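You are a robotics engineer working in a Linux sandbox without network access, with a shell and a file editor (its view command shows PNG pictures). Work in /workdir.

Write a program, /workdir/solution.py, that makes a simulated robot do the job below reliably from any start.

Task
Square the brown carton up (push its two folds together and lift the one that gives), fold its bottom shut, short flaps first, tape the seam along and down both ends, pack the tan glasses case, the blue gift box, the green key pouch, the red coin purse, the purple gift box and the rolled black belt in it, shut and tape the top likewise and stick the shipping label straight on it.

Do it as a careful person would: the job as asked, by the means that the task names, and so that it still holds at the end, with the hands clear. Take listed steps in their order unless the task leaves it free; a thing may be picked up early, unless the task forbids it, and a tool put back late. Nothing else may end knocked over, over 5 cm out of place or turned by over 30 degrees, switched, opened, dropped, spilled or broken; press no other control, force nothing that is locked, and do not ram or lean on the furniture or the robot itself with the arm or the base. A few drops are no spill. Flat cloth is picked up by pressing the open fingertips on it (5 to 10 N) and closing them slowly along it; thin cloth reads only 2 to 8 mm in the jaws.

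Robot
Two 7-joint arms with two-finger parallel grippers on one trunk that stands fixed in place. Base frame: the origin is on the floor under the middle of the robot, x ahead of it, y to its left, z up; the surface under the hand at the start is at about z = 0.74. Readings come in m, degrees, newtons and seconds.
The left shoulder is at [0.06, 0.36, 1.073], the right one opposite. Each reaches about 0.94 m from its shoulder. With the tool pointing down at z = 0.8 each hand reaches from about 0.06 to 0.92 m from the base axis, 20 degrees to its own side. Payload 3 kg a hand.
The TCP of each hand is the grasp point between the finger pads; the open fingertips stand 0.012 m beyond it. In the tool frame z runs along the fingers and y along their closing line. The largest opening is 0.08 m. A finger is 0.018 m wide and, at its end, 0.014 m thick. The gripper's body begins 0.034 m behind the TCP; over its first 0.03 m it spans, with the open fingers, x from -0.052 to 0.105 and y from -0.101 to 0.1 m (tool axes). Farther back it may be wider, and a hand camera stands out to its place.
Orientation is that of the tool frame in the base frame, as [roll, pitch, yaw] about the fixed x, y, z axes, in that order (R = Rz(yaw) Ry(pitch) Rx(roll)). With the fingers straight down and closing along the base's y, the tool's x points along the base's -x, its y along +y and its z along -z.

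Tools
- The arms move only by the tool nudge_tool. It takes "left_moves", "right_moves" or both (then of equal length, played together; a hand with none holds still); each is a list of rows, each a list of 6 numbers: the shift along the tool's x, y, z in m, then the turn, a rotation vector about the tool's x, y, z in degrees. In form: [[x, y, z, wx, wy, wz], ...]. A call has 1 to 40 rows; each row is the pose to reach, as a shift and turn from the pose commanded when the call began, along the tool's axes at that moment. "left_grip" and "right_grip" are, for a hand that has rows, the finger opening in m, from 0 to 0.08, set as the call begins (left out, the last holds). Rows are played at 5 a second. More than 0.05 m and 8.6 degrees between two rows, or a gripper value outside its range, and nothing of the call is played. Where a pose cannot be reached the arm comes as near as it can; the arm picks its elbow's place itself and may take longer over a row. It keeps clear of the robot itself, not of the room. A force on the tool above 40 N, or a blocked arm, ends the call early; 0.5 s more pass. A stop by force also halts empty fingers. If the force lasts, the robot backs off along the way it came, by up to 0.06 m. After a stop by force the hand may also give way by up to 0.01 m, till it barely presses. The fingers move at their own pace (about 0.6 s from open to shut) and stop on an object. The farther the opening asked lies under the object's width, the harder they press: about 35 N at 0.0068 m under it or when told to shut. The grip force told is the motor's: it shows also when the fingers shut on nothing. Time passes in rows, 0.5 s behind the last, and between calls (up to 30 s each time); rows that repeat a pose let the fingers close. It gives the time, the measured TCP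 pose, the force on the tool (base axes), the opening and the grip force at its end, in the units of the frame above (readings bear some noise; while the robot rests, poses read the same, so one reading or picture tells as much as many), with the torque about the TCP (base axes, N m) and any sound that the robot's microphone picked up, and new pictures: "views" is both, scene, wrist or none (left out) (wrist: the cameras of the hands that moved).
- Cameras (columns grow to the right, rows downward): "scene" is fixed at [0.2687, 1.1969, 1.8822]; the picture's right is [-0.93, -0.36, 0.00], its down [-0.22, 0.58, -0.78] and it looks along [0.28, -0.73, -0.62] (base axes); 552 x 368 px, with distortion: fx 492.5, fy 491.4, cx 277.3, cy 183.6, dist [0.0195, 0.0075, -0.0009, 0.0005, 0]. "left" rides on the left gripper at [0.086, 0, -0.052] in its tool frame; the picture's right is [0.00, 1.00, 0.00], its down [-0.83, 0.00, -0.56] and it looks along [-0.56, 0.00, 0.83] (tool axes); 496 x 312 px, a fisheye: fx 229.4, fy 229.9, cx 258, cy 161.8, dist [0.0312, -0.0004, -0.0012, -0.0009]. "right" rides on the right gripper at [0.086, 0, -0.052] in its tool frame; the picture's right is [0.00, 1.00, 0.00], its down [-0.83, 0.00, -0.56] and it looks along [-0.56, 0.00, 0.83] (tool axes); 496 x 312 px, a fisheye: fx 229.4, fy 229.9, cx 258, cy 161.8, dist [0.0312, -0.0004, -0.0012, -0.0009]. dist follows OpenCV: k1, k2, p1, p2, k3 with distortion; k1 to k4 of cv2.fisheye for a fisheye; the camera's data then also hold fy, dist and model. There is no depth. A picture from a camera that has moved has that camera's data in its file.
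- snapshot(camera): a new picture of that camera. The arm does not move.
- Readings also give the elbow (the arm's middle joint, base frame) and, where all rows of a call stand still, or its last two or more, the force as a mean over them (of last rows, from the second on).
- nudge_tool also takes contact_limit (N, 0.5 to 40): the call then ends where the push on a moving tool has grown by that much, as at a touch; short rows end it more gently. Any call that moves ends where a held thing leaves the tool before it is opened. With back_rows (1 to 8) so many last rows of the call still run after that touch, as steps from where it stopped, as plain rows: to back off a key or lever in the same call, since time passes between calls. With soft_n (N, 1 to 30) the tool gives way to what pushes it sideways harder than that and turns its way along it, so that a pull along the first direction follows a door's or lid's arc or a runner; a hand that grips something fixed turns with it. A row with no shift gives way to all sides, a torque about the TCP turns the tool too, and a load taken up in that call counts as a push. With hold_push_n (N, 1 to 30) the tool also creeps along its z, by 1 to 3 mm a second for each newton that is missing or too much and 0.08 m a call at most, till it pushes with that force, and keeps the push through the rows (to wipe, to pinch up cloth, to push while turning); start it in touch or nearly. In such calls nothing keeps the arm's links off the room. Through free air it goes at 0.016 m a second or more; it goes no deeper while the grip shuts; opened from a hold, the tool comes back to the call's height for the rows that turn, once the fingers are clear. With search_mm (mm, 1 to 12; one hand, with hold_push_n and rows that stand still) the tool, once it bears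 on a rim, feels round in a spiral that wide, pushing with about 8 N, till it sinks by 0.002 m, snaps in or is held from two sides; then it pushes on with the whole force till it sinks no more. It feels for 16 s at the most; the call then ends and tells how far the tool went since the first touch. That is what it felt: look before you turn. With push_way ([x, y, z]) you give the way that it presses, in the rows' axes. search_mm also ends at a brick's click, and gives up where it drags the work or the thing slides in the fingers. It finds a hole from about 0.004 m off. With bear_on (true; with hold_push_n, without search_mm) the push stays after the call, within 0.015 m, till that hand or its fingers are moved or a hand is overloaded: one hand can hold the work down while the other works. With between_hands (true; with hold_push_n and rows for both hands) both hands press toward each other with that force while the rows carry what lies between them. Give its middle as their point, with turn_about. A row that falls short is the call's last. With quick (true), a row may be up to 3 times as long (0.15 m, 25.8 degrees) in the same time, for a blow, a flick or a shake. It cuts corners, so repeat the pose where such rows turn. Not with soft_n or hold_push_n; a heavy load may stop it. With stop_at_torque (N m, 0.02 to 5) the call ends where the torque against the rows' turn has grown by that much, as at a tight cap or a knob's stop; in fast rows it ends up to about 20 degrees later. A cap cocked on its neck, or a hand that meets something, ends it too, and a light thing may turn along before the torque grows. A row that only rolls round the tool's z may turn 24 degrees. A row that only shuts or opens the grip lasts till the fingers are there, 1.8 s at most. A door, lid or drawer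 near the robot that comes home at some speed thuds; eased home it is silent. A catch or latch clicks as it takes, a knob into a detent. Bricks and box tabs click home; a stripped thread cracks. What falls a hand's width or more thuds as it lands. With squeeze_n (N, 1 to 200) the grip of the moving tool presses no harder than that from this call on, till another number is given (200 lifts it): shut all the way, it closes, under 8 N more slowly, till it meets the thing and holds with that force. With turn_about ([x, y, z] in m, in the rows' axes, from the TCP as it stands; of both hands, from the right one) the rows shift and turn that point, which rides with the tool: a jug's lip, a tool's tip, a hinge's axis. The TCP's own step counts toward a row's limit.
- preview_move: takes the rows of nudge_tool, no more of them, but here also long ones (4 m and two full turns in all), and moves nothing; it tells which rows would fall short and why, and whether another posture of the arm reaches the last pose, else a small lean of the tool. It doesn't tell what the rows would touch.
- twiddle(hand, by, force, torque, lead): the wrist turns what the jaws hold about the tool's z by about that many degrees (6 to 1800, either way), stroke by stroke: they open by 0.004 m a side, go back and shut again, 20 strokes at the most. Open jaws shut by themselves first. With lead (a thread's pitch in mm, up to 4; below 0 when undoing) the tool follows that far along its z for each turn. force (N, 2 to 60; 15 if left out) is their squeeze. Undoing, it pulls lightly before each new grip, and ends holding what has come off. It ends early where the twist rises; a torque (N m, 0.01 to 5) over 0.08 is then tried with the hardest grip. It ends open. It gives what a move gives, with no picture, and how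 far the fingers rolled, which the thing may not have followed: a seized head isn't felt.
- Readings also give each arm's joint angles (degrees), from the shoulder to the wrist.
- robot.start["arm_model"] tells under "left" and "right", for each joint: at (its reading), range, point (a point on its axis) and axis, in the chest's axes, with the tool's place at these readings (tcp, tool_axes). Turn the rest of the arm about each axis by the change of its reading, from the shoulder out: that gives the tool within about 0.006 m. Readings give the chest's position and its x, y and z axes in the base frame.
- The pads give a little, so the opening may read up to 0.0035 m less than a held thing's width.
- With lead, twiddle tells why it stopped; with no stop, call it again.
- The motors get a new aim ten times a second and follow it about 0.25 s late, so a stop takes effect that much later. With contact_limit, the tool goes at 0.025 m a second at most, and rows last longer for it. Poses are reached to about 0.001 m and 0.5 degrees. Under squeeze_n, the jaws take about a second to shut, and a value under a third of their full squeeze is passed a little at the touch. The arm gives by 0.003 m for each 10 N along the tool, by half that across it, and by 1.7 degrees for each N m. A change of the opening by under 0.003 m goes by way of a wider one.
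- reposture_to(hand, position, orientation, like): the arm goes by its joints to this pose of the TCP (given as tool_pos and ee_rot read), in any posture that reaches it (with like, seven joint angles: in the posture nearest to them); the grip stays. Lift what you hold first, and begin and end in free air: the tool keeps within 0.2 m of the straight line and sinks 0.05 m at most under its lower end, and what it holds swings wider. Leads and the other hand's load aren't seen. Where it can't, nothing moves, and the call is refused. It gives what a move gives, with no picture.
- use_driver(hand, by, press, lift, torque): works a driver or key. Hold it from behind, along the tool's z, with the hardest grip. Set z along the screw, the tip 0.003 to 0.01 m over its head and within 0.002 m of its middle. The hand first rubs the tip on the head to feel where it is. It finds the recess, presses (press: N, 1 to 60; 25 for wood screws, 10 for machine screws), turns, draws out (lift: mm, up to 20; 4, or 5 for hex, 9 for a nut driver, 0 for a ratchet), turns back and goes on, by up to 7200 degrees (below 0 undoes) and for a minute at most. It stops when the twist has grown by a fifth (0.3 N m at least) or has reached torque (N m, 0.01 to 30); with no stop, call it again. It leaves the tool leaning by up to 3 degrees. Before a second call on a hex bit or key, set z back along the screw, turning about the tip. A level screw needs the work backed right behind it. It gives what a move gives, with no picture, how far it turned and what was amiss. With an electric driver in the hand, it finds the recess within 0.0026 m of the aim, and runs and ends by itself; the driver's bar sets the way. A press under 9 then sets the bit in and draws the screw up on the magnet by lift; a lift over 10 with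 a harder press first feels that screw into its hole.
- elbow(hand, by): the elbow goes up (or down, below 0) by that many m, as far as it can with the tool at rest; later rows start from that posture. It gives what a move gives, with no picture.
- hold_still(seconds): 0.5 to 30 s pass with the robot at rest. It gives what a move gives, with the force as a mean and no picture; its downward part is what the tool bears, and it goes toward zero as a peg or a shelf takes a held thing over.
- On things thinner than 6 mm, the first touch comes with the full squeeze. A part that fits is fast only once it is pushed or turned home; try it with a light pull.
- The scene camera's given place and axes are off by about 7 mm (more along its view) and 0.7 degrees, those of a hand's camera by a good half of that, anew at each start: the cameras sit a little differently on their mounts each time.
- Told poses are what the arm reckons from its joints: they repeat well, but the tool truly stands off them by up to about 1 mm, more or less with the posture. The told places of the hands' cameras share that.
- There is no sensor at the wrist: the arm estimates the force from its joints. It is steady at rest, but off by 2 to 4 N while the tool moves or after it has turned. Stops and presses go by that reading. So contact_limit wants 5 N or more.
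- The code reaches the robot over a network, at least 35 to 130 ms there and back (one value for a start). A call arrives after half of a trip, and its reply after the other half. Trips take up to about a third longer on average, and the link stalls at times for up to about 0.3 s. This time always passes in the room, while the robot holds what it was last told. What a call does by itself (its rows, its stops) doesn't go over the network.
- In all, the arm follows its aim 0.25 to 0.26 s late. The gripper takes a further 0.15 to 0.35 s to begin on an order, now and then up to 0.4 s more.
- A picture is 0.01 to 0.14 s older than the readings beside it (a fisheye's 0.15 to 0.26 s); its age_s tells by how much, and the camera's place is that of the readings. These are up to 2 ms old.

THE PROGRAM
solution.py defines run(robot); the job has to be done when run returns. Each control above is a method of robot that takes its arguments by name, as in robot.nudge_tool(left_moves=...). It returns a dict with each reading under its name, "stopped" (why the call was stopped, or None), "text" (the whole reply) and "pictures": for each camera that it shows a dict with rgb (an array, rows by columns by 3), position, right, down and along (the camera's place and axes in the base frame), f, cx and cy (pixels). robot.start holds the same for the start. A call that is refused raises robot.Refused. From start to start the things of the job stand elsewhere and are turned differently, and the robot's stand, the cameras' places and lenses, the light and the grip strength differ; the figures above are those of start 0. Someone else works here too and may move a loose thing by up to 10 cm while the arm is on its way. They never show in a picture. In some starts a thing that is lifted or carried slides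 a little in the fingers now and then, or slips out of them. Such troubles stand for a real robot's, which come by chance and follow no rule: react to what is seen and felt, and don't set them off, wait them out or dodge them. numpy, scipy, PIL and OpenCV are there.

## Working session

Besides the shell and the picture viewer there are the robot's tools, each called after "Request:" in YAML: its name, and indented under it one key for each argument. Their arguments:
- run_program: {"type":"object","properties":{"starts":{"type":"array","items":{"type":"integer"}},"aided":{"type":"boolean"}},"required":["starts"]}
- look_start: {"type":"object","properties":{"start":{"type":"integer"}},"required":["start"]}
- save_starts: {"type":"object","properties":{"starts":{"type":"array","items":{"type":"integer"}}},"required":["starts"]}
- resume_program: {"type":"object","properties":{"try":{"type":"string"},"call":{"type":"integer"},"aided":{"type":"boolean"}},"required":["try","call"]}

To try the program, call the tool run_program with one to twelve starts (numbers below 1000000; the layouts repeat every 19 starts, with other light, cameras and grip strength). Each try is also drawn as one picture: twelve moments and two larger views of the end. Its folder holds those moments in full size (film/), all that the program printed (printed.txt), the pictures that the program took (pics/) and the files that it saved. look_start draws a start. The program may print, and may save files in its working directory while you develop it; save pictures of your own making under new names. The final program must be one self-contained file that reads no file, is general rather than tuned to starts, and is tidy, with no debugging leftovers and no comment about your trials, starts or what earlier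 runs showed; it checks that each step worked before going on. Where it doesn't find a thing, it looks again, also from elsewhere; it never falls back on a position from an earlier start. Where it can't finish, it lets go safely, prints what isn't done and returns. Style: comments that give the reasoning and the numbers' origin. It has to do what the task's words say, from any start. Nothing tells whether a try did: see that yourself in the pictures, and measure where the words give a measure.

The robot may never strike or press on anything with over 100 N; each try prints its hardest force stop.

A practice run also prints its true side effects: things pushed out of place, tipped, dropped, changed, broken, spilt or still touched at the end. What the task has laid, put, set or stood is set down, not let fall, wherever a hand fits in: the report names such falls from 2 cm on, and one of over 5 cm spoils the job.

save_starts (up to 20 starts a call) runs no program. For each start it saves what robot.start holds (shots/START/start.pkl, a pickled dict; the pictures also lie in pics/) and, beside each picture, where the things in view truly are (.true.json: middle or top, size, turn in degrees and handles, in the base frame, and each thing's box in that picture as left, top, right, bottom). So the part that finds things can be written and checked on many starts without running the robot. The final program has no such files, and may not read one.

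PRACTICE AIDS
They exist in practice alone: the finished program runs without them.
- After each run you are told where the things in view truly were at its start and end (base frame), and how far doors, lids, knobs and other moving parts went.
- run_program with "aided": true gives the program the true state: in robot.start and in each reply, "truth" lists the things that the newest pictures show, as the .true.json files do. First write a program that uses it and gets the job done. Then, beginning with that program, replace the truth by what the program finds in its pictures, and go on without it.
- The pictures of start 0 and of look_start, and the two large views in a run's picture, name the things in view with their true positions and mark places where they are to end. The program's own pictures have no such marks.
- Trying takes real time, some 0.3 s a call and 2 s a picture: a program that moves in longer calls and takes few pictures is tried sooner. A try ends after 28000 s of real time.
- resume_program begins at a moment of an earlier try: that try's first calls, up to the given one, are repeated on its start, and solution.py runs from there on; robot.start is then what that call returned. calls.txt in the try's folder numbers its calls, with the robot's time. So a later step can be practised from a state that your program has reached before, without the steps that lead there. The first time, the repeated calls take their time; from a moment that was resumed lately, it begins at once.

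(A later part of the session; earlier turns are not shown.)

```bash
cd /workdir && cat src/a_geometry.py src/b_things.py src/d_arms.py
```

```text
"""Erect a flat carton, tape its bottom, pack six things, tape its top and label it.

Lengths are in m, angles in degrees, forces in N; a pose is a 4 x 4 matrix in the base frame.
Every place comes from the hand cameras: models of known size are fitted to the outlines in
the pictures, and each thing is looked at again just before it is touched.
"""
from functools import partial
from itertools import islice, product
from typing import NamedTuple

import cv2
import numpy as np
from scipy.optimize import least_squares
from scipy.spatial import ConvexHull
from scipy.spatial.transform import Rotation

# ---------------------------------------------------------------------------- geometry

X, Y, Z = np.eye(3)
DOWN = np.diag([-1.0, 1.0, -1.0])       # fingers down, closing along y, camera toward the robot
HANDS = ("left", "right")
SIDE = {"left": 1, "right": -1}
OTHER = {"left": "right", "right": "left"}
TABLE = 0.74
TIP = 0.012                             # the fingertips stand this far beyond the TCP
FINGER_HALF_WIDTH = 0.009
FINGER_THICKNESS = 0.014


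class Trouble(Exception):
    """A step did not work; the text says what was seen or felt."""


def rot(axis, degrees):
    return cv2.Rodrigues(axis * np.radians(degrees))[0]


def pose(position=(0, 0, 0), rotation=np.eye(3)):
    result = np.eye(4)
    result[:3, :3], result[:3, 3] = rotation, position
    return result


def shift(x=0.0, y=0.0, z=0.0):
    return pose((x, y, z))


def level(x, y, yaw, z=TABLE):
    """The pose of something that stands level."""
    c, s = np.cos(np.radians(yaw)), np.sin(np.radians(yaw))
    return np.array([[c, -s, 0, x], [s, c, 0, y], [0, 0, 1, z], [0, 0, 0, 1]])


def at(place, rotation, point=(0, 0, TIP)):
    """The tool pose that brings a point of the tool to a place."""
    return pose(np.asarray(place, float) - rotation @ np.asarray(point, float), rotation)


def apply(frame, points):
    return np.asarray(points, float) @ frame[:3, :3].T + frame[:3, 3]


def inverse(frame):
    return pose(-frame[:3, :3].T @ frame[:3, 3], frame[:3, :3].T)


def turn_vector(rotation):
    return cv2.Rodrigues(np.ascontiguousarray(rotation))[0].ravel()


def between(a, b, share):
    turn = cv2.Rodrigues(turn_vector(a[:3, :3].T @ b[:3, :3]) * share)[0]
    return pose(a[:3, 3] * (1 - share) + b[:3, 3] * share, a[:3, :3] @ turn)


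def apart(a, b):
    """Distance and angle between two poses."""
    return (np.linalg.norm(a[:3, 3] - b[:3, 3]),
            np.degrees(np.linalg.norm(turn_vector(a[:3, :3].T @ b[:3, :3]))))


def steps_needed(a, b, step, turn):
    distance, angle = apart(a, b)
    return max(1, int(np.ceil(max(distance / step, angle / turn) - 1e-6)))


def wrap(degrees, period=360):
    return (degrees + period / 2) % period - period / 2


def sweep(start, end, step):
    """Evenly spaced values from start to end, both included, at most step apart."""
    return np.linspace(start, end, int(np.ceil(abs(end - start) / step)) + 1)


def sin(degrees):
    return np.sin(np.radians(degrees))


def cos(degrees):
    return np.cos(np.radians(degrees))


# ---------------------------------------------------------------------------- the things
# All sizes in this section are measured on the things themselves.

def rectangle(x0, x1, y0, y1):
    return np.array([[x0, y0], [x1, y0], [x1, y1], [x0, y1]], float)


def rounded(length, width, radius, x=0.0, y=0.0):
    """A rectangle with round corners; a disc if both sides are twice the radius."""
    angles = np.arange(9, 360, 18)
    ring = np.column_stack([cos(angles), sin(angles)])
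    return radius * ring + np.sign(ring) * [length / 2 - radius, width / 2 - radius] + [x, y]


def disc(x, y, radius):
    return rounded(2 * radius, 2 * radius, radius, x, y)


def prism(outline, z0, z1):
    """A convex part, as its lower and upper ring of corners."""
    return np.array([np.column_stack([outline, np.full(len(outline), z)]) for z in (z0, z1)])


class Shape:
    """Convex parts that share their colours, with sample points along their edges."""

    def __init__(self, colours, parts, spacing=0.005):
        self.colours, self.parts = colours, parts
        points, tangents = [], []
        for low, high in parts:
            for starts, ends in ((low, np.roll(low, 1, 0)), (high, np.roll(high, 1, 0)), (low, high)):
                for start, end in zip(starts, ends):
                    length = np.linalg.norm(end - start)
                    count = int(length / spacing + 0.7)
                    points += [start + (end - start) * (i + 0.5) / count for i in range(count)]
                    tangents += [(end - start) / length] * count
        self.points, self.tangents = np.array(points), np.array(tangents)


class Item:
    """A thing to pack. Its frame lies on the table under its middle, x along its length."""

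    def __init__(self, colours, length, width, height, radius=0.0, bevel=0.0):
        self.length, self.width, self.height = length, width, height
        self.round = length == width
        self.grip_height = 0.8 * height     # so high that the fingertips stay off the floor in a tilt
        outline = (rounded(length, width, radius) if radius
                   else rectangle(-length / 2, length / 2, -width / 2, width / 2))
        self.shape = Shape(colours, [prism(outline, bevel, height - bevel)], 0.004)


CASE, PURSE, BELT = "tan glasses case", "red coin purse", "rolled black belt"
BLUE, GREEN, PURPLE = "blue gift box", "green key pouch", "purple gift box"
CARTON, GUN, LABEL = "carton", "tape gun", "shipping label"
ITEMS = {
    GREEN: Item(["green"], 0.084, 0.040, 0.022, radius=0.012, bevel=0.002),
    PURSE: Item(["red"], 0.074, 0.050, 0.024, radius=0.013, bevel=0.002),
    CASE: Item(["tan", "tape", "card"], 0.134, 0.049, 0.032, radius=0.012, bevel=0.002),
    PURPLE: Item(["purple"], 0.070, 0.045, 0.028),
    BLUE: Item(["blue"], 0.095, 0.058, 0.022),
    BELT: Item(["dark", "beige"], 0.054, 0.054, 0.030, radius=0.027),
}

# The gun lies on its side. Its frame is on the table under the place where the handle is
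# gripped, x toward the roller. It is known by its red handle and the red hub of its roll.
GUN_GRIP_HEIGHT = 0.029
GUN_HANDLE_WIDTH = 0.022
GUN_SHAPE = Shape(["red"], [prism(rectangle(-0.098, 0.030, -0.011, 0.011), 0.015, 0.043),
                            prism(disc(0.093, 0.026, 0.038), 0.053, 0.055)])

# The label's frame is on the table under its middle, x from its free end into the feeder.
LABEL_LENGTH, LABEL_WIDTH, FEEDER_HEIGHT = 0.114, 0.076, 0.075
LABEL_OUTLINE = rectangle(-LABEL_LENGTH / 2, LABEL_LENGTH / 2, -LABEL_WIDTH / 2, LABEL_WIDTH / 2)
LABEL_SHAPE = Shape(["white"], [prism(LABEL_OUTLINE, FEEDER_HEIGHT - 0.0002, FEEDER_HEIGHT)])

# The carton: inner length and width, board, flaps, and the flaps' creases from the walls' middle.
LENGTH, WIDTH, BOARD, FLAP = 0.240, 0.170, 0.004, 0.085
SHORT_CREASE, LONG_CREASE = 0.047, 0.051
END, FLANK = LENGTH / 2 + BOARD, WIDTH / 2 + BOARD      # outer faces of the short and long walls
FLAP_END = LONG_CREASE + FLAP
FOLD = (LENGTH + WIDTH) / 2                             # the flat carton's folds from its middle
CARD = ["card", "tan", "tape"]                          # in shadow card looks more saturated

# The flat carton's frame: x along its folds, away from the robot. The right fold is the higher.
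FLAT_SHAPE = Shape(["card"], [prism(rectangle(-FLAP_END, FLAP_END, -FOLD, 0.032), 0.010, 0.014),
                              prism(rectangle(-0.132, 0.132, -FOLD, FOLD), 0.005, 0.008),
                              prism(rectangle(-FLAP_END, FLAP_END, -0.032, FOLD), 0.0, 0.004)], 0.008)


def tube_shape(angle):
    """The opened carton lying on a long wall, its short walls at this angle to the table."""
    rise = WIDTH * np.array([-cos(angle), sin(angle)]) + [0, BOARD]
    left, right = np.array([END, BOARD / 2]), np.array([-END, BOARD / 2])
    section = np.array([right, left, left + rise, right + rise])
    return Shape(CARD, [np.roll(prism(section, -0.134, 0.134), 1, axis=2)], 0.008)


def box_shape(middle, short=None, long=None):
    """The standing carton, x along its seam, with the middle of its walls at this height.

    short and long are the angles of the upper flaps (0 upright, 90 shut); None leaves them out.
    """
    parts = [prism(rectangle(-END, END, -FLANK, FLANK), 0.002, middle + LONG_CREASE)]
    for yaw, reach, half, crease, angle in ((0, END, WIDTH / 2, SHORT_CREASE, short),
                                            (90, FLANK, LENGTH / 2, LONG_CREASE, long)):
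        if angle is not None:
            flap = prism(rectangle(-BOARD / 2, BOARD / 2, 0.002 - half, half - 0.002), 0, FLAP)
            hinge = pose((reach - BOARD / 2, 0, middle + crease), rot(Y, -angle))
            parts += [apply(level(0, 0, yaw + turn, 0) @ hinge, flap) for turn in (0, 180)]
    return Shape(CARD, parts, 0.008)


# ---------------------------------------------------------------------------- the arms

# The arm as robot.start["arm_model"] gives it, with all joints at zero. The elbow's lower limit
# is raised to 30 degrees, since the arm is fully stretched at 27.
JOINT_LIMITS = np.array([[-164, 164], [-99, 99], [-164, 164], [30, 174],
                         [-164, 164], [-33, 179], [-209, 119]], float)
LINKS = np.array([[0, 0, 0], [0, 0, 0], [0, 0, 0], [0.0825, 0, 0.316],
                  [-0.0825, 0, 0.384], [0, 0, 0], [-0.088, 0, 0]])
WRIST_TO_TCP = 0.207
ARM_RADIUS = 0.058
SHOULDER = {hand: np.array([0.06, 0.36 * SIDE[hand], 1.073]) for hand in HANDS}
# Each hand rests ahead of its shoulder, above the tallest the carton ever stands (0.272 m).
PARK = {hand: pose((0.56, 0.38 * SIDE[hand], 1.08), DOWN) for hand in HANDS}
PARK_JOINTS = np.array([0, -8, 0, 127, 0, 62, 0], float)


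def forward(hand, joints):
    """The tool's pose, and the place and axis of each joint."""
    place, rotation, places, axes = SHOULDER[hand], np.eye(3), [], []
    for index, angle in enumerate(np.radians(joints)):
        place = place + rotation @ LINKS[index]
        axis = Y if index % 2 else -SIDE[hand] * Z
        places.append(place)
        axes.append(rotation @ axis)
        rotation = rotation @ cv2.Rodrigues(axis * angle)[0]
    return pose(place + WRIST_TO_TCP * rotation[:, 2], rotation), np.array(places), np.array(axes)


def follow(hand, joints, path):
    """The joints along a path, by least joint motion as the robot does it; None if out of reach."""
    postures = []
    for goal in subdivide([forward(hand, joints)[0]] + list(path), 0.04, 8):
        for _ in range(15):
            tool, places, axes = forward(hand, joints)
            miss = np.r_[goal[:3, 3] - tool[:3, 3], 0.3 * turn_vector(goal[:3, :3] @ tool[:3, :3].T)]
            if abs(miss).max() < 3e-4:
                break
            jacobian = np.vstack([np.cross(axes, tool[:3, 3] - places).T, 0.3 * axes.T])
            change = jacobian.T @ np.linalg.solve(jacobian @ jacobian.T + 1e-4 * np.eye(6), miss)
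            joints = np.clip(joints + np.degrees(change), JOINT_LIMITS[:, 0] + 3, JOINT_LIMITS[:, 1] - 3)
        else:
            return None
        postures.append(joints)
    return postures


def subdivide(path, step, turn):
    """The poses after the first one, with more put in so that none is farther than step and turn."""
    poses = []
    for a, b in zip(path, path[1:]):
        count = steps_needed(a, b, step, turn)
        poses += [between(a, b, (i + 1) / count) for i in range(count)]
    return poses


def lean_and_twist(hand, tool, last_joint):
    """A tool's rotation as a twist about the vertical from DOWN, followed by a lean.

    Of the twists that differ by full turns, it is the one that suits this angle of the last joint.
    """
    axis = np.cross(-Z, tool[:3, 2])
    lean = axis / (np.linalg.norm(axis) + 1e-12) * np.arccos(np.clip(-tool[2, 2], -1, 1))
    upright = cv2.Rodrigues(-lean)[0] @ tool[:3, :3] @ DOWN
    ahead = tool[:3, 3] - SHOULDER[hand]
    expected = np.degrees(np.arctan2(ahead[1], ahead[0])) + SIDE[hand] * last_joint
    return lean, expected + wrap(np.degrees(np.arctan2(upright[1, 0], upright[0, 0])) - expected)


def swing(hand, joints, start, goal, count=8):
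    """A straight way to the goal on which the wrist turns round the side that its range allows."""
    lean0, twist0 = lean_and_twist(hand, start, joints[6])
    lean1, twist1 = lean_and_twist(hand, goal, JOINT_LIMITS[6].mean())
    return [pose(start[:3, 3] * (1 - s) + goal[:3, 3] * s,
                 cv2.Rodrigues(lean0 * (1 - s) + lean1 * s)[0] @ rot(Z, twist0 * (1 - s) + twist1 * s) @ DOWN)
            for s in np.linspace(0, 1, count + 1)[1:]]


def from_park(hand, path):
    """The joints along a path that is begun from the resting pose; None if out of reach."""
    arrival = follow(hand, PARK_JOINTS, swing(hand, PARK_JOINTS, PARK[hand], path[0]))
    return arrival and follow(hand, arrival[-1], path)


def hand_points(opening):
    """Points on the gripper's surface in the tool frame, measured in pictures of the other hand."""
    half = opening / 2
    fingers = [(x, side * y, z) for side in (1, -1) for x in (-FINGER_HALF_WIDTH, 0, FINGER_HALF_WIDTH)
               for y, z in ((half, TIP), (half + FINGER_THICKNESS, TIP), (half, -0.004),
                            (half + FINGER_THICKNESS, -0.004), (half + 0.025, -0.020))]
    body = product((-0.02, 0.02), np.linspace(-0.1, 0.1, 13), (-0.034, -0.1))
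    housing = product((-0.053,), (-0.025, 0, 0.025), (-0.045, -0.08))
    camera = [(x, y, z) for y in (-0.016, 0.016) for x, z in ((0.06, -0.05), (0.105, -0.047), (0.115, -0.064))]
    wrist = [(x, y, -0.13) for x, y in disc(0, 0, 0.044)[::2]]
    return np.array([*fingers, *body, *housing, *camera, *wrist])


def arm_points(hand, joints):
    """Points on the axis of the wrist and the near half of the forearm."""
    _, places, _ = forward(hand, joints)
    return np.array([places[6]] + [places[5] + s * (places[3] - places[5]) for s in (0, 0.2, 0.4)])


class Slipped(Trouble):
    """What a hand held has left its fingers."""


class Arms:
    """Moves the hands to poses in the base frame, and keeps the newest readings."""

    def __init__(self, robot):
        self.robot, self.reply = robot, robot.start
        self.aim = {hand: self.tool(hand) for hand in HANDS}
        self.heard = []

    def tool(self, hand):
        turn = Rotation.from_euler("xyz", self.reply[f"{hand}_ee_rot"], degrees=True)
        return pose(self.reply[f"{hand}_tool_pos"], turn.as_matrix())

    def joints(self, hand):
        return np.array(self.reply[f"{hand}_joint angles"], float)

    def force(self, hand):
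        return np.array(self.reply.get(f"{hand}_mean force", self.reply[f"{hand}_wrist_force"]), float)

    def opening(self, hand):
        return self.reply[f"{hand}_grip_width"]

    def move(self, paths, step=0.04, turn=7, grip=None, rest=0, **options):
        """Take each hand through its poses, the hands in step; rest is a count of still rows at the end.

        Gives True if a contact_limit ended the move. Any other stop raises Trouble.
        """
        paths = {hand: [self.aim[hand]] + (path if isinstance(path, list) else [path])
                 for hand, path in paths.items()}
        rows = []
        for index in range(max(map(len, paths.values())) - 1):
            legs = {hand: (path + [path[-1]] * (index + 1))[index:index + 2] for hand, path in paths.items()}
            count = max(steps_needed(a, b, step, turn) for a, b in legs.values())
            rows += [{hand: between(a, b, (i + 1) / count) for hand, (a, b) in legs.items()} for i in range(count)]
        rows += rows[-1:] * rest
        if grip is not None:
            options.update({f"{hand}_grip": float(grip) for hand in paths})
        return any(self.play(rows[first:first + 40], options) for first in range(0, len(rows), 40))

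    def play(self, rows, options):
        """One call of nudge_tool, whose rows count from the pose that was last commanded."""
        moves = {}
        for hand in rows[0]:
            steps = [inverse(self.aim[hand]) @ row[hand] for row in rows]
            moves[f"{hand}_moves"] = [np.r_[s[:3, 3], np.degrees(turn_vector(s[:3, :3]))].tolist() for s in steps]
        self.reply = self.robot.nudge_tool(**moves, **options)
        self.heard.append(str(self.reply.get("heard") or ""))
        stopped, short = self.reply["stopped"], "out of reach" in self.reply["text"]
        for hand in rows[0]:
            self.aim[hand] = self.tool(hand) if stopped or short else rows[-1][hand]
        if short:
            raise Trouble("a hand could not reach its pose")
        if stopped and "changed by as much" not in stopped:
            raise Trouble(f"a move was stopped: {stopped}")
        return bool(stopped)

    def grip(self, hand, opening, squeeze=200):
        """Set the fingers and wait for them; gives the opening that they come to."""
        self.move({hand: self.aim[hand]}, grip=opening, squeeze_n=squeeze)
        return self.opening(hand)

    def wait(self, seconds):
        for part in np.diff(sweep(0, seconds, 30)):
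            self.reply = self.robot.hold_still(seconds=float(part))

    def settle(self, hand):
        """In free air a hand is where it is aimed; this clears what a stop under load left unsure."""
        self.aim[hand] = self.tool(hand)

    def straighten(self, hand):
        """Bring a parked arm's elbow back to the posture that all plans begin with."""
        if abs(self.joints(hand) - PARK_JOINTS).max() > 12:
            self.reply = self.robot.reposture_to(hand=hand, position=PARK[hand][:3, 3].tolist(),
                                                 orientation=[180, 0, 180], like=PARK_JOINTS.tolist())
            self.settle(hand)
```

```bash
cd /workdir && cat src/c_vision.py src/e_motions.py
```

```text
# ---------------------------------------------------------------------------- vision

# Colours as (log red/green, log blue/green, log brightness), each less the table's own value,
# which takes out a camera's cast and exposure. They are medians over pictures of the things.
PALETTE = [
    ("table", 0.00, 0.00, 0.0), ("table", 0.03, 0.00, -0.6), ("wall", -0.35, -0.17, -0.1),
    ("card", 0.54, -0.31, 0.1), ("card", 0.57, -0.33, -0.7), ("beige", 0.44, -0.17, -0.3),
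    ("tan", 0.70, -0.48, 0.0), ("tape", 0.71, -0.65, -0.2),
    ("red", 1.15, -0.09, -0.3), ("red", 0.90, -0.07, -0.5),
    ("blue", 0.03, 0.42, -0.5), ("blue", 0.15, 0.27, -0.2),
    ("green", -0.02, -0.24, -0.4), ("green", 0.00, -0.18, -0.9),
    ("purple", 0.60, 0.45, -0.4), ("purple", 0.55, 0.25, 0.0),
    ("dark", 0.38, -0.03, -0.6), ("dark", 0.30, 0.06, -1.1),
    ("grey", 0.33, 0.01, 0.1), ("white", 0.33, 0.02, 0.6),
]
COLOUR_NAMES = np.array([entry[0] for entry in PALETTE])
COLOUR_VALUES = np.array([entry[1:] for entry in PALETTE], np.float32)
COLOUR_WEIGHTS = np.float32([1, 1, 0.25])   # shadows change brightness four times as much as hue
MAP_STEP = 0.004
MAP_X = np.arange(0.36, 1.10, MAP_STEP)     # the part of the room that the arms can reach
MAP_Y = np.arange(-0.90, 0.90, MAP_STEP)
MOUNT_SPREAD = np.array([0.004] * 3 + [np.radians(0.4)] * 3)    # as stated for a hand camera


def sample(image, pixels):
    pixels = pixels.astype(np.float32)
    return cv2.remap(image, pixels[..., 0], pixels[..., 1], cv2.INTER_LINEAR)


def cast(points, eye, z):
    """Where the rays from the eye through these points meet the level z."""
    return eye[:2] + (points[:, :2] - eye[:2]) * ((eye[2] - z) / (eye[2] - points[:, 2:]))


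class View:
    """A picture of a hand camera, its pixels sorted by colour."""

    def __init__(self, picture, hand, tool, opening, mounts):
        self.picture, self.hand, self.mounts = picture, hand, mounts
        self.told = pose(picture["position"],
                         np.column_stack([picture[axis] for axis in ("right", "down", "along")]))
        self.rgb = cv2.GaussianBlur(np.float32(picture["rgb"]), (0, 0), 0.8)
        self.open = self.beside_fingers(tool, opening)
        log = np.log(self.rgb + 8)
        tones = np.dstack([log[..., 0] - log[..., 1], log[..., 2] - log[..., 1], log.mean(2)])
        tones -= self.table_tone(tones)
        misfit = [(((tones - value) * COLOUR_WEIGHTS) ** 2).sum(2) for value in COLOUR_VALUES]
        self.colour = np.argmin(misfit, 0)

    def beside_fingers(self, tool, opening):
        """1 where the picture shows the room: inside the lens's circle and off the fingers."""
        clear = np.uint8(self.rgb.max(2) > 7)
        for side, (z0, z1, inner, outer) in product((1, -1), ((-0.012, 0.014, -0.003, 0.017),
                                                              (-0.045, -0.012, 0.002, 0.029))):
            finger = prism(rectangle(-0.011, 0.011, side * (opening / 2 + inner),
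                                     side * (opening / 2 + outer)), z0, z1)
            corners = self.project(apply(tool, finger.reshape(-1, 3)))
            cv2.fillConvexPoly(clear, cv2.convexHull(np.int32(corners)), 0)
        return np.float32(clear)

    def table_tone(self, tones):
        """The table is the blue-green surface in front of the robot; the walls are a purer green."""
        grid = np.stack(np.meshgrid(np.arange(0.55, 1.0, 0.01), np.arange(-0.7, 0.7, 0.01), [TABLE]), -1)
        pixels = self.project(grid[:, :, 0])
        seen = sample(tones, pixels)[sample(self.open, pixels) > 0.99]
        teal = seen[(seen[:, 0] < -0.17) & (seen[:, 0] > -0.5) & (abs(seen[:, 1] + 0.04) < 0.13)]
        return np.median(teal, 0) if len(teal) > 20 else np.float32([-0.33, -0.05, 4.77])

    def camera(self):
        error = self.mounts[self.hand]
        return self.told @ pose(error[:3], cv2.Rodrigues(error[3:])[0])

    def project(self, points):
        """Pixels of base-frame points, by OpenCV's fisheye model."""
        local = apply(inverse(self.camera()), points)
        radius = np.hypot(local[..., 0], local[..., 1]) + 1e-12
        angle = np.minimum(np.arctan2(radius, local[..., 2]), 1.5)
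        bent = angle * np.polyval(list(self.picture["dist"])[::-1] + [1], angle ** 2) / radius
        p = self.picture
        return local[..., :2] * bent[..., None] * [p["f"], p["fy"]] + [p["cx"], p["cy"]]

    def mask(self, colours):
        return np.float32(np.isin(COLOUR_NAMES, colours)[self.colour])

    def share(self, colours, points):
        """The share of the visible ones among these points that show one of the colours."""
        pixels = self.project(points)[None]
        visible = sample(self.open, pixels)
        return float((sample(self.mask(colours), pixels) * visible).sum() / max(visible.sum(), 1))

    def outline(self, shape, place):
        """The shape's sample points that lie on its outline, their pixels and outward normals."""
        eye = self.camera()[:3, 3]
        world = apply(place, shape.points)
        flat = cast(world, eye, TABLE)
        along = cast(apply(place, shape.points + 0.001 * shape.tangents), eye, TABLE) - flat
        across = along[:, ::-1] * [1, -1] / (np.linalg.norm(along, axis=1, keepdims=True) + 1e-12)
        hulls = [ConvexHull(cast(apply(place, part.reshape(-1, 3)), eye, TABLE), qhull_options="QJ").equations
                 for part in shape.parts]

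        def outside(offset):
            probe = flat + offset * across
            return np.all([(probe @ h[:, :2].T + h[:, 2]).max(1) > 0 for h in hulls], 0)

        way = 1.0 * (outside(0.0004) & outside(0.01)) - (outside(-0.0004) & outside(-0.01))
        keep = way != 0
        pixels, ahead, beyond = (
            self.project(np.column_stack([spot, np.full(len(spot), TABLE)])[keep])
            for spot in (flat, flat + along, flat + 0.001 * way[:, None] * across))
        normals = (ahead - pixels)[:, ::-1] * [1, -1]
        normals *= (np.sign((normals * (beyond - pixels)).sum(1))
                    / (np.linalg.norm(normals, axis=1) + 1e-12))[:, None]
        return shape.points[keep], pixels, normals

    def edges(self, shape, place, reach):
        """Look up to reach pixels across the outline for the step out of the shape's colours.

        Gives the points that found one, its pixels, the normals, and how many points were in view.
        """
        points, pixels, normals = self.outline(shape, place)
        offsets = np.arange(-reach - 3, reach + 3.1, 0.5)
        lines = pixels[:, None] + offsets[:, None] * normals[:, None]
        rgb, own, clear = (sample(image, lines) for image in (self.rgb, self.mask(shape.colours), self.open))

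        def moved(values, by):
            return values[:, 6 + by:len(offsets) - 6 + by]

        # The colours 2 to 3 pixels to either side say which step is meant; its steepest place
        # says where it is, whatever the blur.
        gate = (np.maximum(moved(own, -4), moved(own, -6)) * (1 - np.maximum(moved(own, 4), moved(own, 6)))
                * moved(clear, -6) * moved(clear, 6))
        before, slope, after = (np.linalg.norm(moved(rgb, k + 1) - moved(rgb, k - 1), axis=2) for k in (-1, 0, 1))
        centre = offsets[6:-6]
        score = (gate > 0.5) * (slope >= before) * (slope >= after) * slope / (1 + (centre / reach) ** 2)
        rows, best = np.arange(len(points)), score.argmax(1)
        a, b, c = before[rows, best], slope[rows, best], after[rows, best]
        offset = centre[best] + 0.25 * (a - c) / np.minimum(a - 2 * b + c, -1e-6)
        found = score[rows, best] > 2
        in_view = int((clear[:, len(offsets) // 2] > 0.99).sum())
        return points[found], (pixels + offset[:, None] * normals)[found], normals[found], in_view


def colour_map(views, colours, z):
    """From above, on the level z: the share of each cell in these colours, and whether it is seen."""
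    grid = np.stack(np.meshgrid(MAP_X, MAP_Y, [z], indexing="ij"), -1)[:, :, 0]
    total, weights = 0, 0
    for view in views:
        pixels = view.project(grid)
        ray = grid - view.camera()[:3, 3]
        steepness = abs(ray[..., 2]) / np.linalg.norm(ray, axis=2)
        weight = sample(view.open, pixels) * steepness ** 6      # the steepest view hides least
        total, weights = total + weight * sample(view.mask(colours), pixels), weights + weight
    return np.float32(total / (weights + 1e-9)), np.float32(weights > 1e-4)


def search(views, shape, yaws, near=None, radius=None, ground=None):
    """Slide the shape's outline over the colour map. Gives the best pose and its score, 1 at most.

    The inside should have the shape's colours and a 12 mm band around it should not; if ground
    names colours, the band should have those.
    """
    base = TABLE if near is None else near[2, 3]
    z = base + np.mean([part[..., 2].mean() for part in shape.parts])
    own, seen = colour_map(views, shape.colours, z)
    foreign = own if ground is None else own + 0.5 * (seen - colour_map(views, ground, z)[0])
    allowed = np.ones(own.shape, bool)
    eye = np.array([0, 0, 100.0])
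    if near is not None:
        allowed = np.hypot(MAP_X[:, None] - near[0, 3], MAP_Y - near[1, 3]) <= radius
        eye = views[0].camera()[:3, 3] - near[:3, 3] * [1, 1, 0]
    best = (None, -np.inf)
    for yaw in yaws:
        corners = [cast(apply(level(0, 0, yaw, base), part.reshape(-1, 3)), eye, z) / MAP_STEP
                   for part in shape.parts]
        half = int(max(abs(c).max() for c in corners)) + 6
        inside = np.zeros((2 * half + 1,) * 2, np.float32)
        for c in corners:
            cv2.fillConvexPoly(inside, cv2.convexHull(np.int32(np.round(c[:, ::-1] + half))), 1)
        band = cv2.dilate(inside, np.ones((9, 9))) - cv2.dilate(inside, np.ones((3, 3)))

        def mean(image, kernel):
            total, count = (cv2.filter2D(i, -1, kernel, borderType=cv2.BORDER_CONSTANT) for i in (image, seen))
            return total / np.maximum(count, 0.7 * kernel.sum())

        score = np.where(allowed, mean(own, inside) - mean(foreign, band), -9)
        i, j = np.unravel_index(score.argmax(), score.shape)
        if score[i, j] > best[1]:
            best = (level(MAP_X[i], MAP_Y[j], yaw, base), float(score[i, j]))
    return best


def fit(views, things, reaches=(8, 4, 2), calibrate=False):
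    """Move each (shape, pose) on its level until its outline lies on the edges in the views.

    With calibrate, the errors of the cameras' mounts are fitted too; views with differently turned
    hands tell them apart from the things' places. Gives the poses, and for each the share of its
    visible outline that found an edge.
    """
    shapes, places = zip(*things)
    mounts = views[0].mounts
    for reach in reaches:
        matches = [(view, k, *view.edges(shape, places[k], reach))
                   for view in views for k, shape in enumerate(shapes)]

        def moved(values):
            if calibrate:
                mounts.update(zip(HANDS, values[-12:].reshape(2, 6) * MOUNT_SPREAD))
            return [place @ level(*values[3 * k:3 * k + 3] * [0.001, 0.001, 1], 0)
                    for k, place in enumerate(places)]

        def misses(values):
            now = moved(values)
            pixels = [((view.project(apply(now[k], points)) - found) * normals).sum(1)
                      for view, k, points, found, normals, _ in matches]
            return np.concatenate(pixels + [0.05 * values[:3 * len(places)], 2 * values[3 * len(places):]])

        start = np.zeros(3 * len(places))
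        if calibrate:
            start = np.concatenate([start] + [mounts[hand] / MOUNT_SPREAD for hand in HANDS])
        places = moved(least_squares(misses, start, loss="soft_l1", f_scale=reach / 5, max_nfev=25).x)
    support = [sum(len(m[2]) for m in matches if m[1] == k) / max(10, sum(m[5] for m in matches if m[1] == k))
               for k in range(len(places))]
    return places, support


# ---------------------------------------------------------------------------- the hands' poses
# Each function gives tool poses in the frame of the thing that is worked on.

def pressing_flat(hand, depth):
    """Open fingertips on the flat carton's walls, whose top slopes from 14 to 8 mm toward the left."""
    height = 0.014 if hand == "right" else 0.011
    return at((0, SIDE[hand] * 0.11, height - depth), rot(Z, -90 * SIDE[hand]) @ DOWN)


V_OPENING = 0.07


def pushing_left_fold(angle, preload):
    """The fingers' sides against the low fold, while the short walls stand at this angle."""
    rotation = rot(X, -10) @ rot(Z, -90) @ DOWN
    fold = FOLD - WIDTH * (1 - cos(angle)) / 2
    height = 0.0147                                 # leaves the fingertips 1.3 mm above the table
    tip, *housing = np.array([[-FINGER_HALF_WIDTH, 0, TIP], [-0.052, 0, -0.05], [-0.052, 0, -0.1]]) @ rotation.T
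    # As the wall gets steep it meets the gripper's housing, which then does the pushing.
    y = max([fold - tip[1]] + [fold - (height + p[2] - BOARD) * cos(angle) / sin(angle) - p[1] for p in housing])
    return pose((0, y - preload, height), rotation)


def meeting_right_fold(preload):
    """The outer pad against the high fold, the hand leaning so that the inner finger clears the top."""
    return at((0, preload - FOLD, 0.013), rot(X, 14) @ DOWN, (0, -V_OPENING / 2, 0.004))


def lifting_right_fold(angle, preload):
    """The open fingers astride the rising fold, one on each of its walls, so that it cannot snap over."""
    lean = np.interp(angle, [20, 90], [14, 35])
    fold_y, fold_z = WIDTH * (1 - cos(angle)) / 2 - FOLD, 2 * BOARD + (WIDTH - 0.002) * sin(angle)
    drop = V_OPENING * sin(lean)
    slope = max(angle, 90 - lean)
    play = np.interp(angle, [50, 90], [0.005, 0.002])
    return at((0, fold_y + drop * cos(slope) / sin(slope) + preload, max(0.0055, fold_z - drop + play)),
              rot(X, lean) @ DOWN, (0, -V_OPENING / 2, TIP))


def bending_walls(angle, depth):
    """Past square: the inner fingertip presses on the top wall and carries it along."""
    inset = V_OPENING * cos(35) + 0.002
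    lean = min(35, 180 - angle - np.degrees(np.arcsin(inset * sin(angle) / V_OPENING)))
    return at((0, inset - LENGTH / 2 - WIDTH * cos(angle), 2 * BOARD + WIDTH * sin(angle) - depth),
              rot(X, lean) @ DOWN, (0, V_OPENING / 2, TIP))


def clamping(hand, reach, up, roll, lean=0):
    """Fingertips against a wall that is reach from the carton's middle, the hand pointing inward.

    With roll 0 the fingers close along x; lean raises the wrist, about the fingertips' upper edge.
    """
    side, edge = SIDE[hand], FINGER_HALF_WIDTH * np.sign(lean)
    inward = np.column_stack([Z, -side * X, -side * Y])
    return pose((0, 0, up), rot(Y, roll)) @ at((0, side * reach, edge), inward @ rot(Y, -lean), (edge, 0, TIP))


def on_flap(hinge, angle, radius, proud):
    """(outward, up) of a place on a flap that is folded inward by angle, proud of its mid-plane."""
    return hinge - radius * sin(angle) + proud * cos(angle), radius * cos(angle) + proud * sin(angle)


def folding_short(hand, angle):
    """The inner finger folds a short flap. The frame is at the creases' height, the seam along y.

    The gripper with its camera is as deep as the carton is wide; 27 mm ahead of the middle it
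    passes between the long flaps. Up to 90 degrees the fingertip's outer edge bears, then its inner.
    """
    side = SIDE[hand]
    out, up = on_flap(END - BOARD / 2, angle, 0.055, 0.003)
    if angle < 0:
        out, up = END + 0.001 - FLAP * sin(angle), 0.055
    out += np.interp(angle, [90, 110], [FINGER_THICKNESS, 0])
    return at((0.027, side * out, up), DOWN, (0, -side * 0.04, TIP))


def folding_long(hand, angle):
    """Both fingertips fold a long flap. The frame is at the creases' height, the seam along x."""
    side = SIDE[hand]
    out, up = on_flap(FLANK - BOARD / 2, angle, 0.055, 0.003)
    if angle < 0:
        out, up = FLANK + 0.001 - FLAP * sin(angle), 0.055
    edge = FINGER_HALF_WIDTH * np.sign(angle - 62)
    return at((0, side * out, up), rot(X, -25 * side) @ rot(Z, -90 * side) @ DOWN, (edge, 0, TIP))


def spreading_long(hand, angle):
    """From inside, the fingers' sides draw a long flap outward by this angle."""
    side = SIDE[hand]
    out, up = on_flap(FLANK - BOARD / 2, -angle, 0.065, -BOARD / 2)
    return at((0, side * out, up), rot(X, -10 * side) @ rot(Z, -90 * side) @ DOWN, (FINGER_HALF_WIDTH, 0, TIP))


def spreading_short(hand, angle):
    """Astride a short flap, the inner finger draws it outward by this angle."""
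    side = SIDE[hand]
    out, up = on_flap(END - BOARD / 2, -angle, 0.065, -BOARD / 2)
    return at((0, side * out, up), DOWN, (0, -side * 0.03, TIP))


# The left hand holds the shut long flaps: first astride the seam, then from the side, off the tape.
HOLD_ASTRIDE = at((-0.06, 0, 0), rot(Y, -15) @ DOWN)
HOLD_ASIDE = at((0.03, 0.065, -0.003), rot(X, -35) @ rot(Z, -90) @ DOWN, (FINGER_HALF_WIDTH, 0, TIP))
ROLLER = np.array([-0.196, -0.034, 0])      # the roller's axle in the frame of the hand that holds the gun
ROLLER_RADIUS = 0.0125


def taping(x, z, lean):
    """The gun's roller over the seam. With lean 0 the handle is upright; below 0 it leans to the robot."""
    return at((x, 0, z), rot(Z, 90) @ rot(X, lean) @ np.column_stack([Z, -Y, X]), ROLLER)


# Leaning by 15 degrees, and 8 mm ahead of the middle, the gripper just fits down into the carton.
PACK_LEAN, PACK_AHEAD = 15, 0.008


def grasping(item, turn, lean=PACK_LEAN, ahead=PACK_AHEAD):
    """The fingers shut across the item, ahead of its middle; with a lean above 0 the camera's side is raised."""
    return level(0, 0, turn, 0) @ pose((ahead, 0, item.grip_height), rot(Y, lean) @ DOWN)


def inside(y, height, tilt=0):
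    """The hand in the carton. The frame is on its floor, the seam along y."""
    return pose((PACK_AHEAD, y, height), rot(X, tilt) @ rot(Y, PACK_LEAN) @ DOWN)


def pinching_tab(pitch, x=-LABEL_LENGTH / 6, z=0.0):
    """Pads above and below the label's free third, which is bent up by pitch about the line (x, z)."""
    return at((x, 0, z), rot(Y, pitch - 90) @ rot(Z, -90) @ DOWN, (0, 0, 0.03))
```

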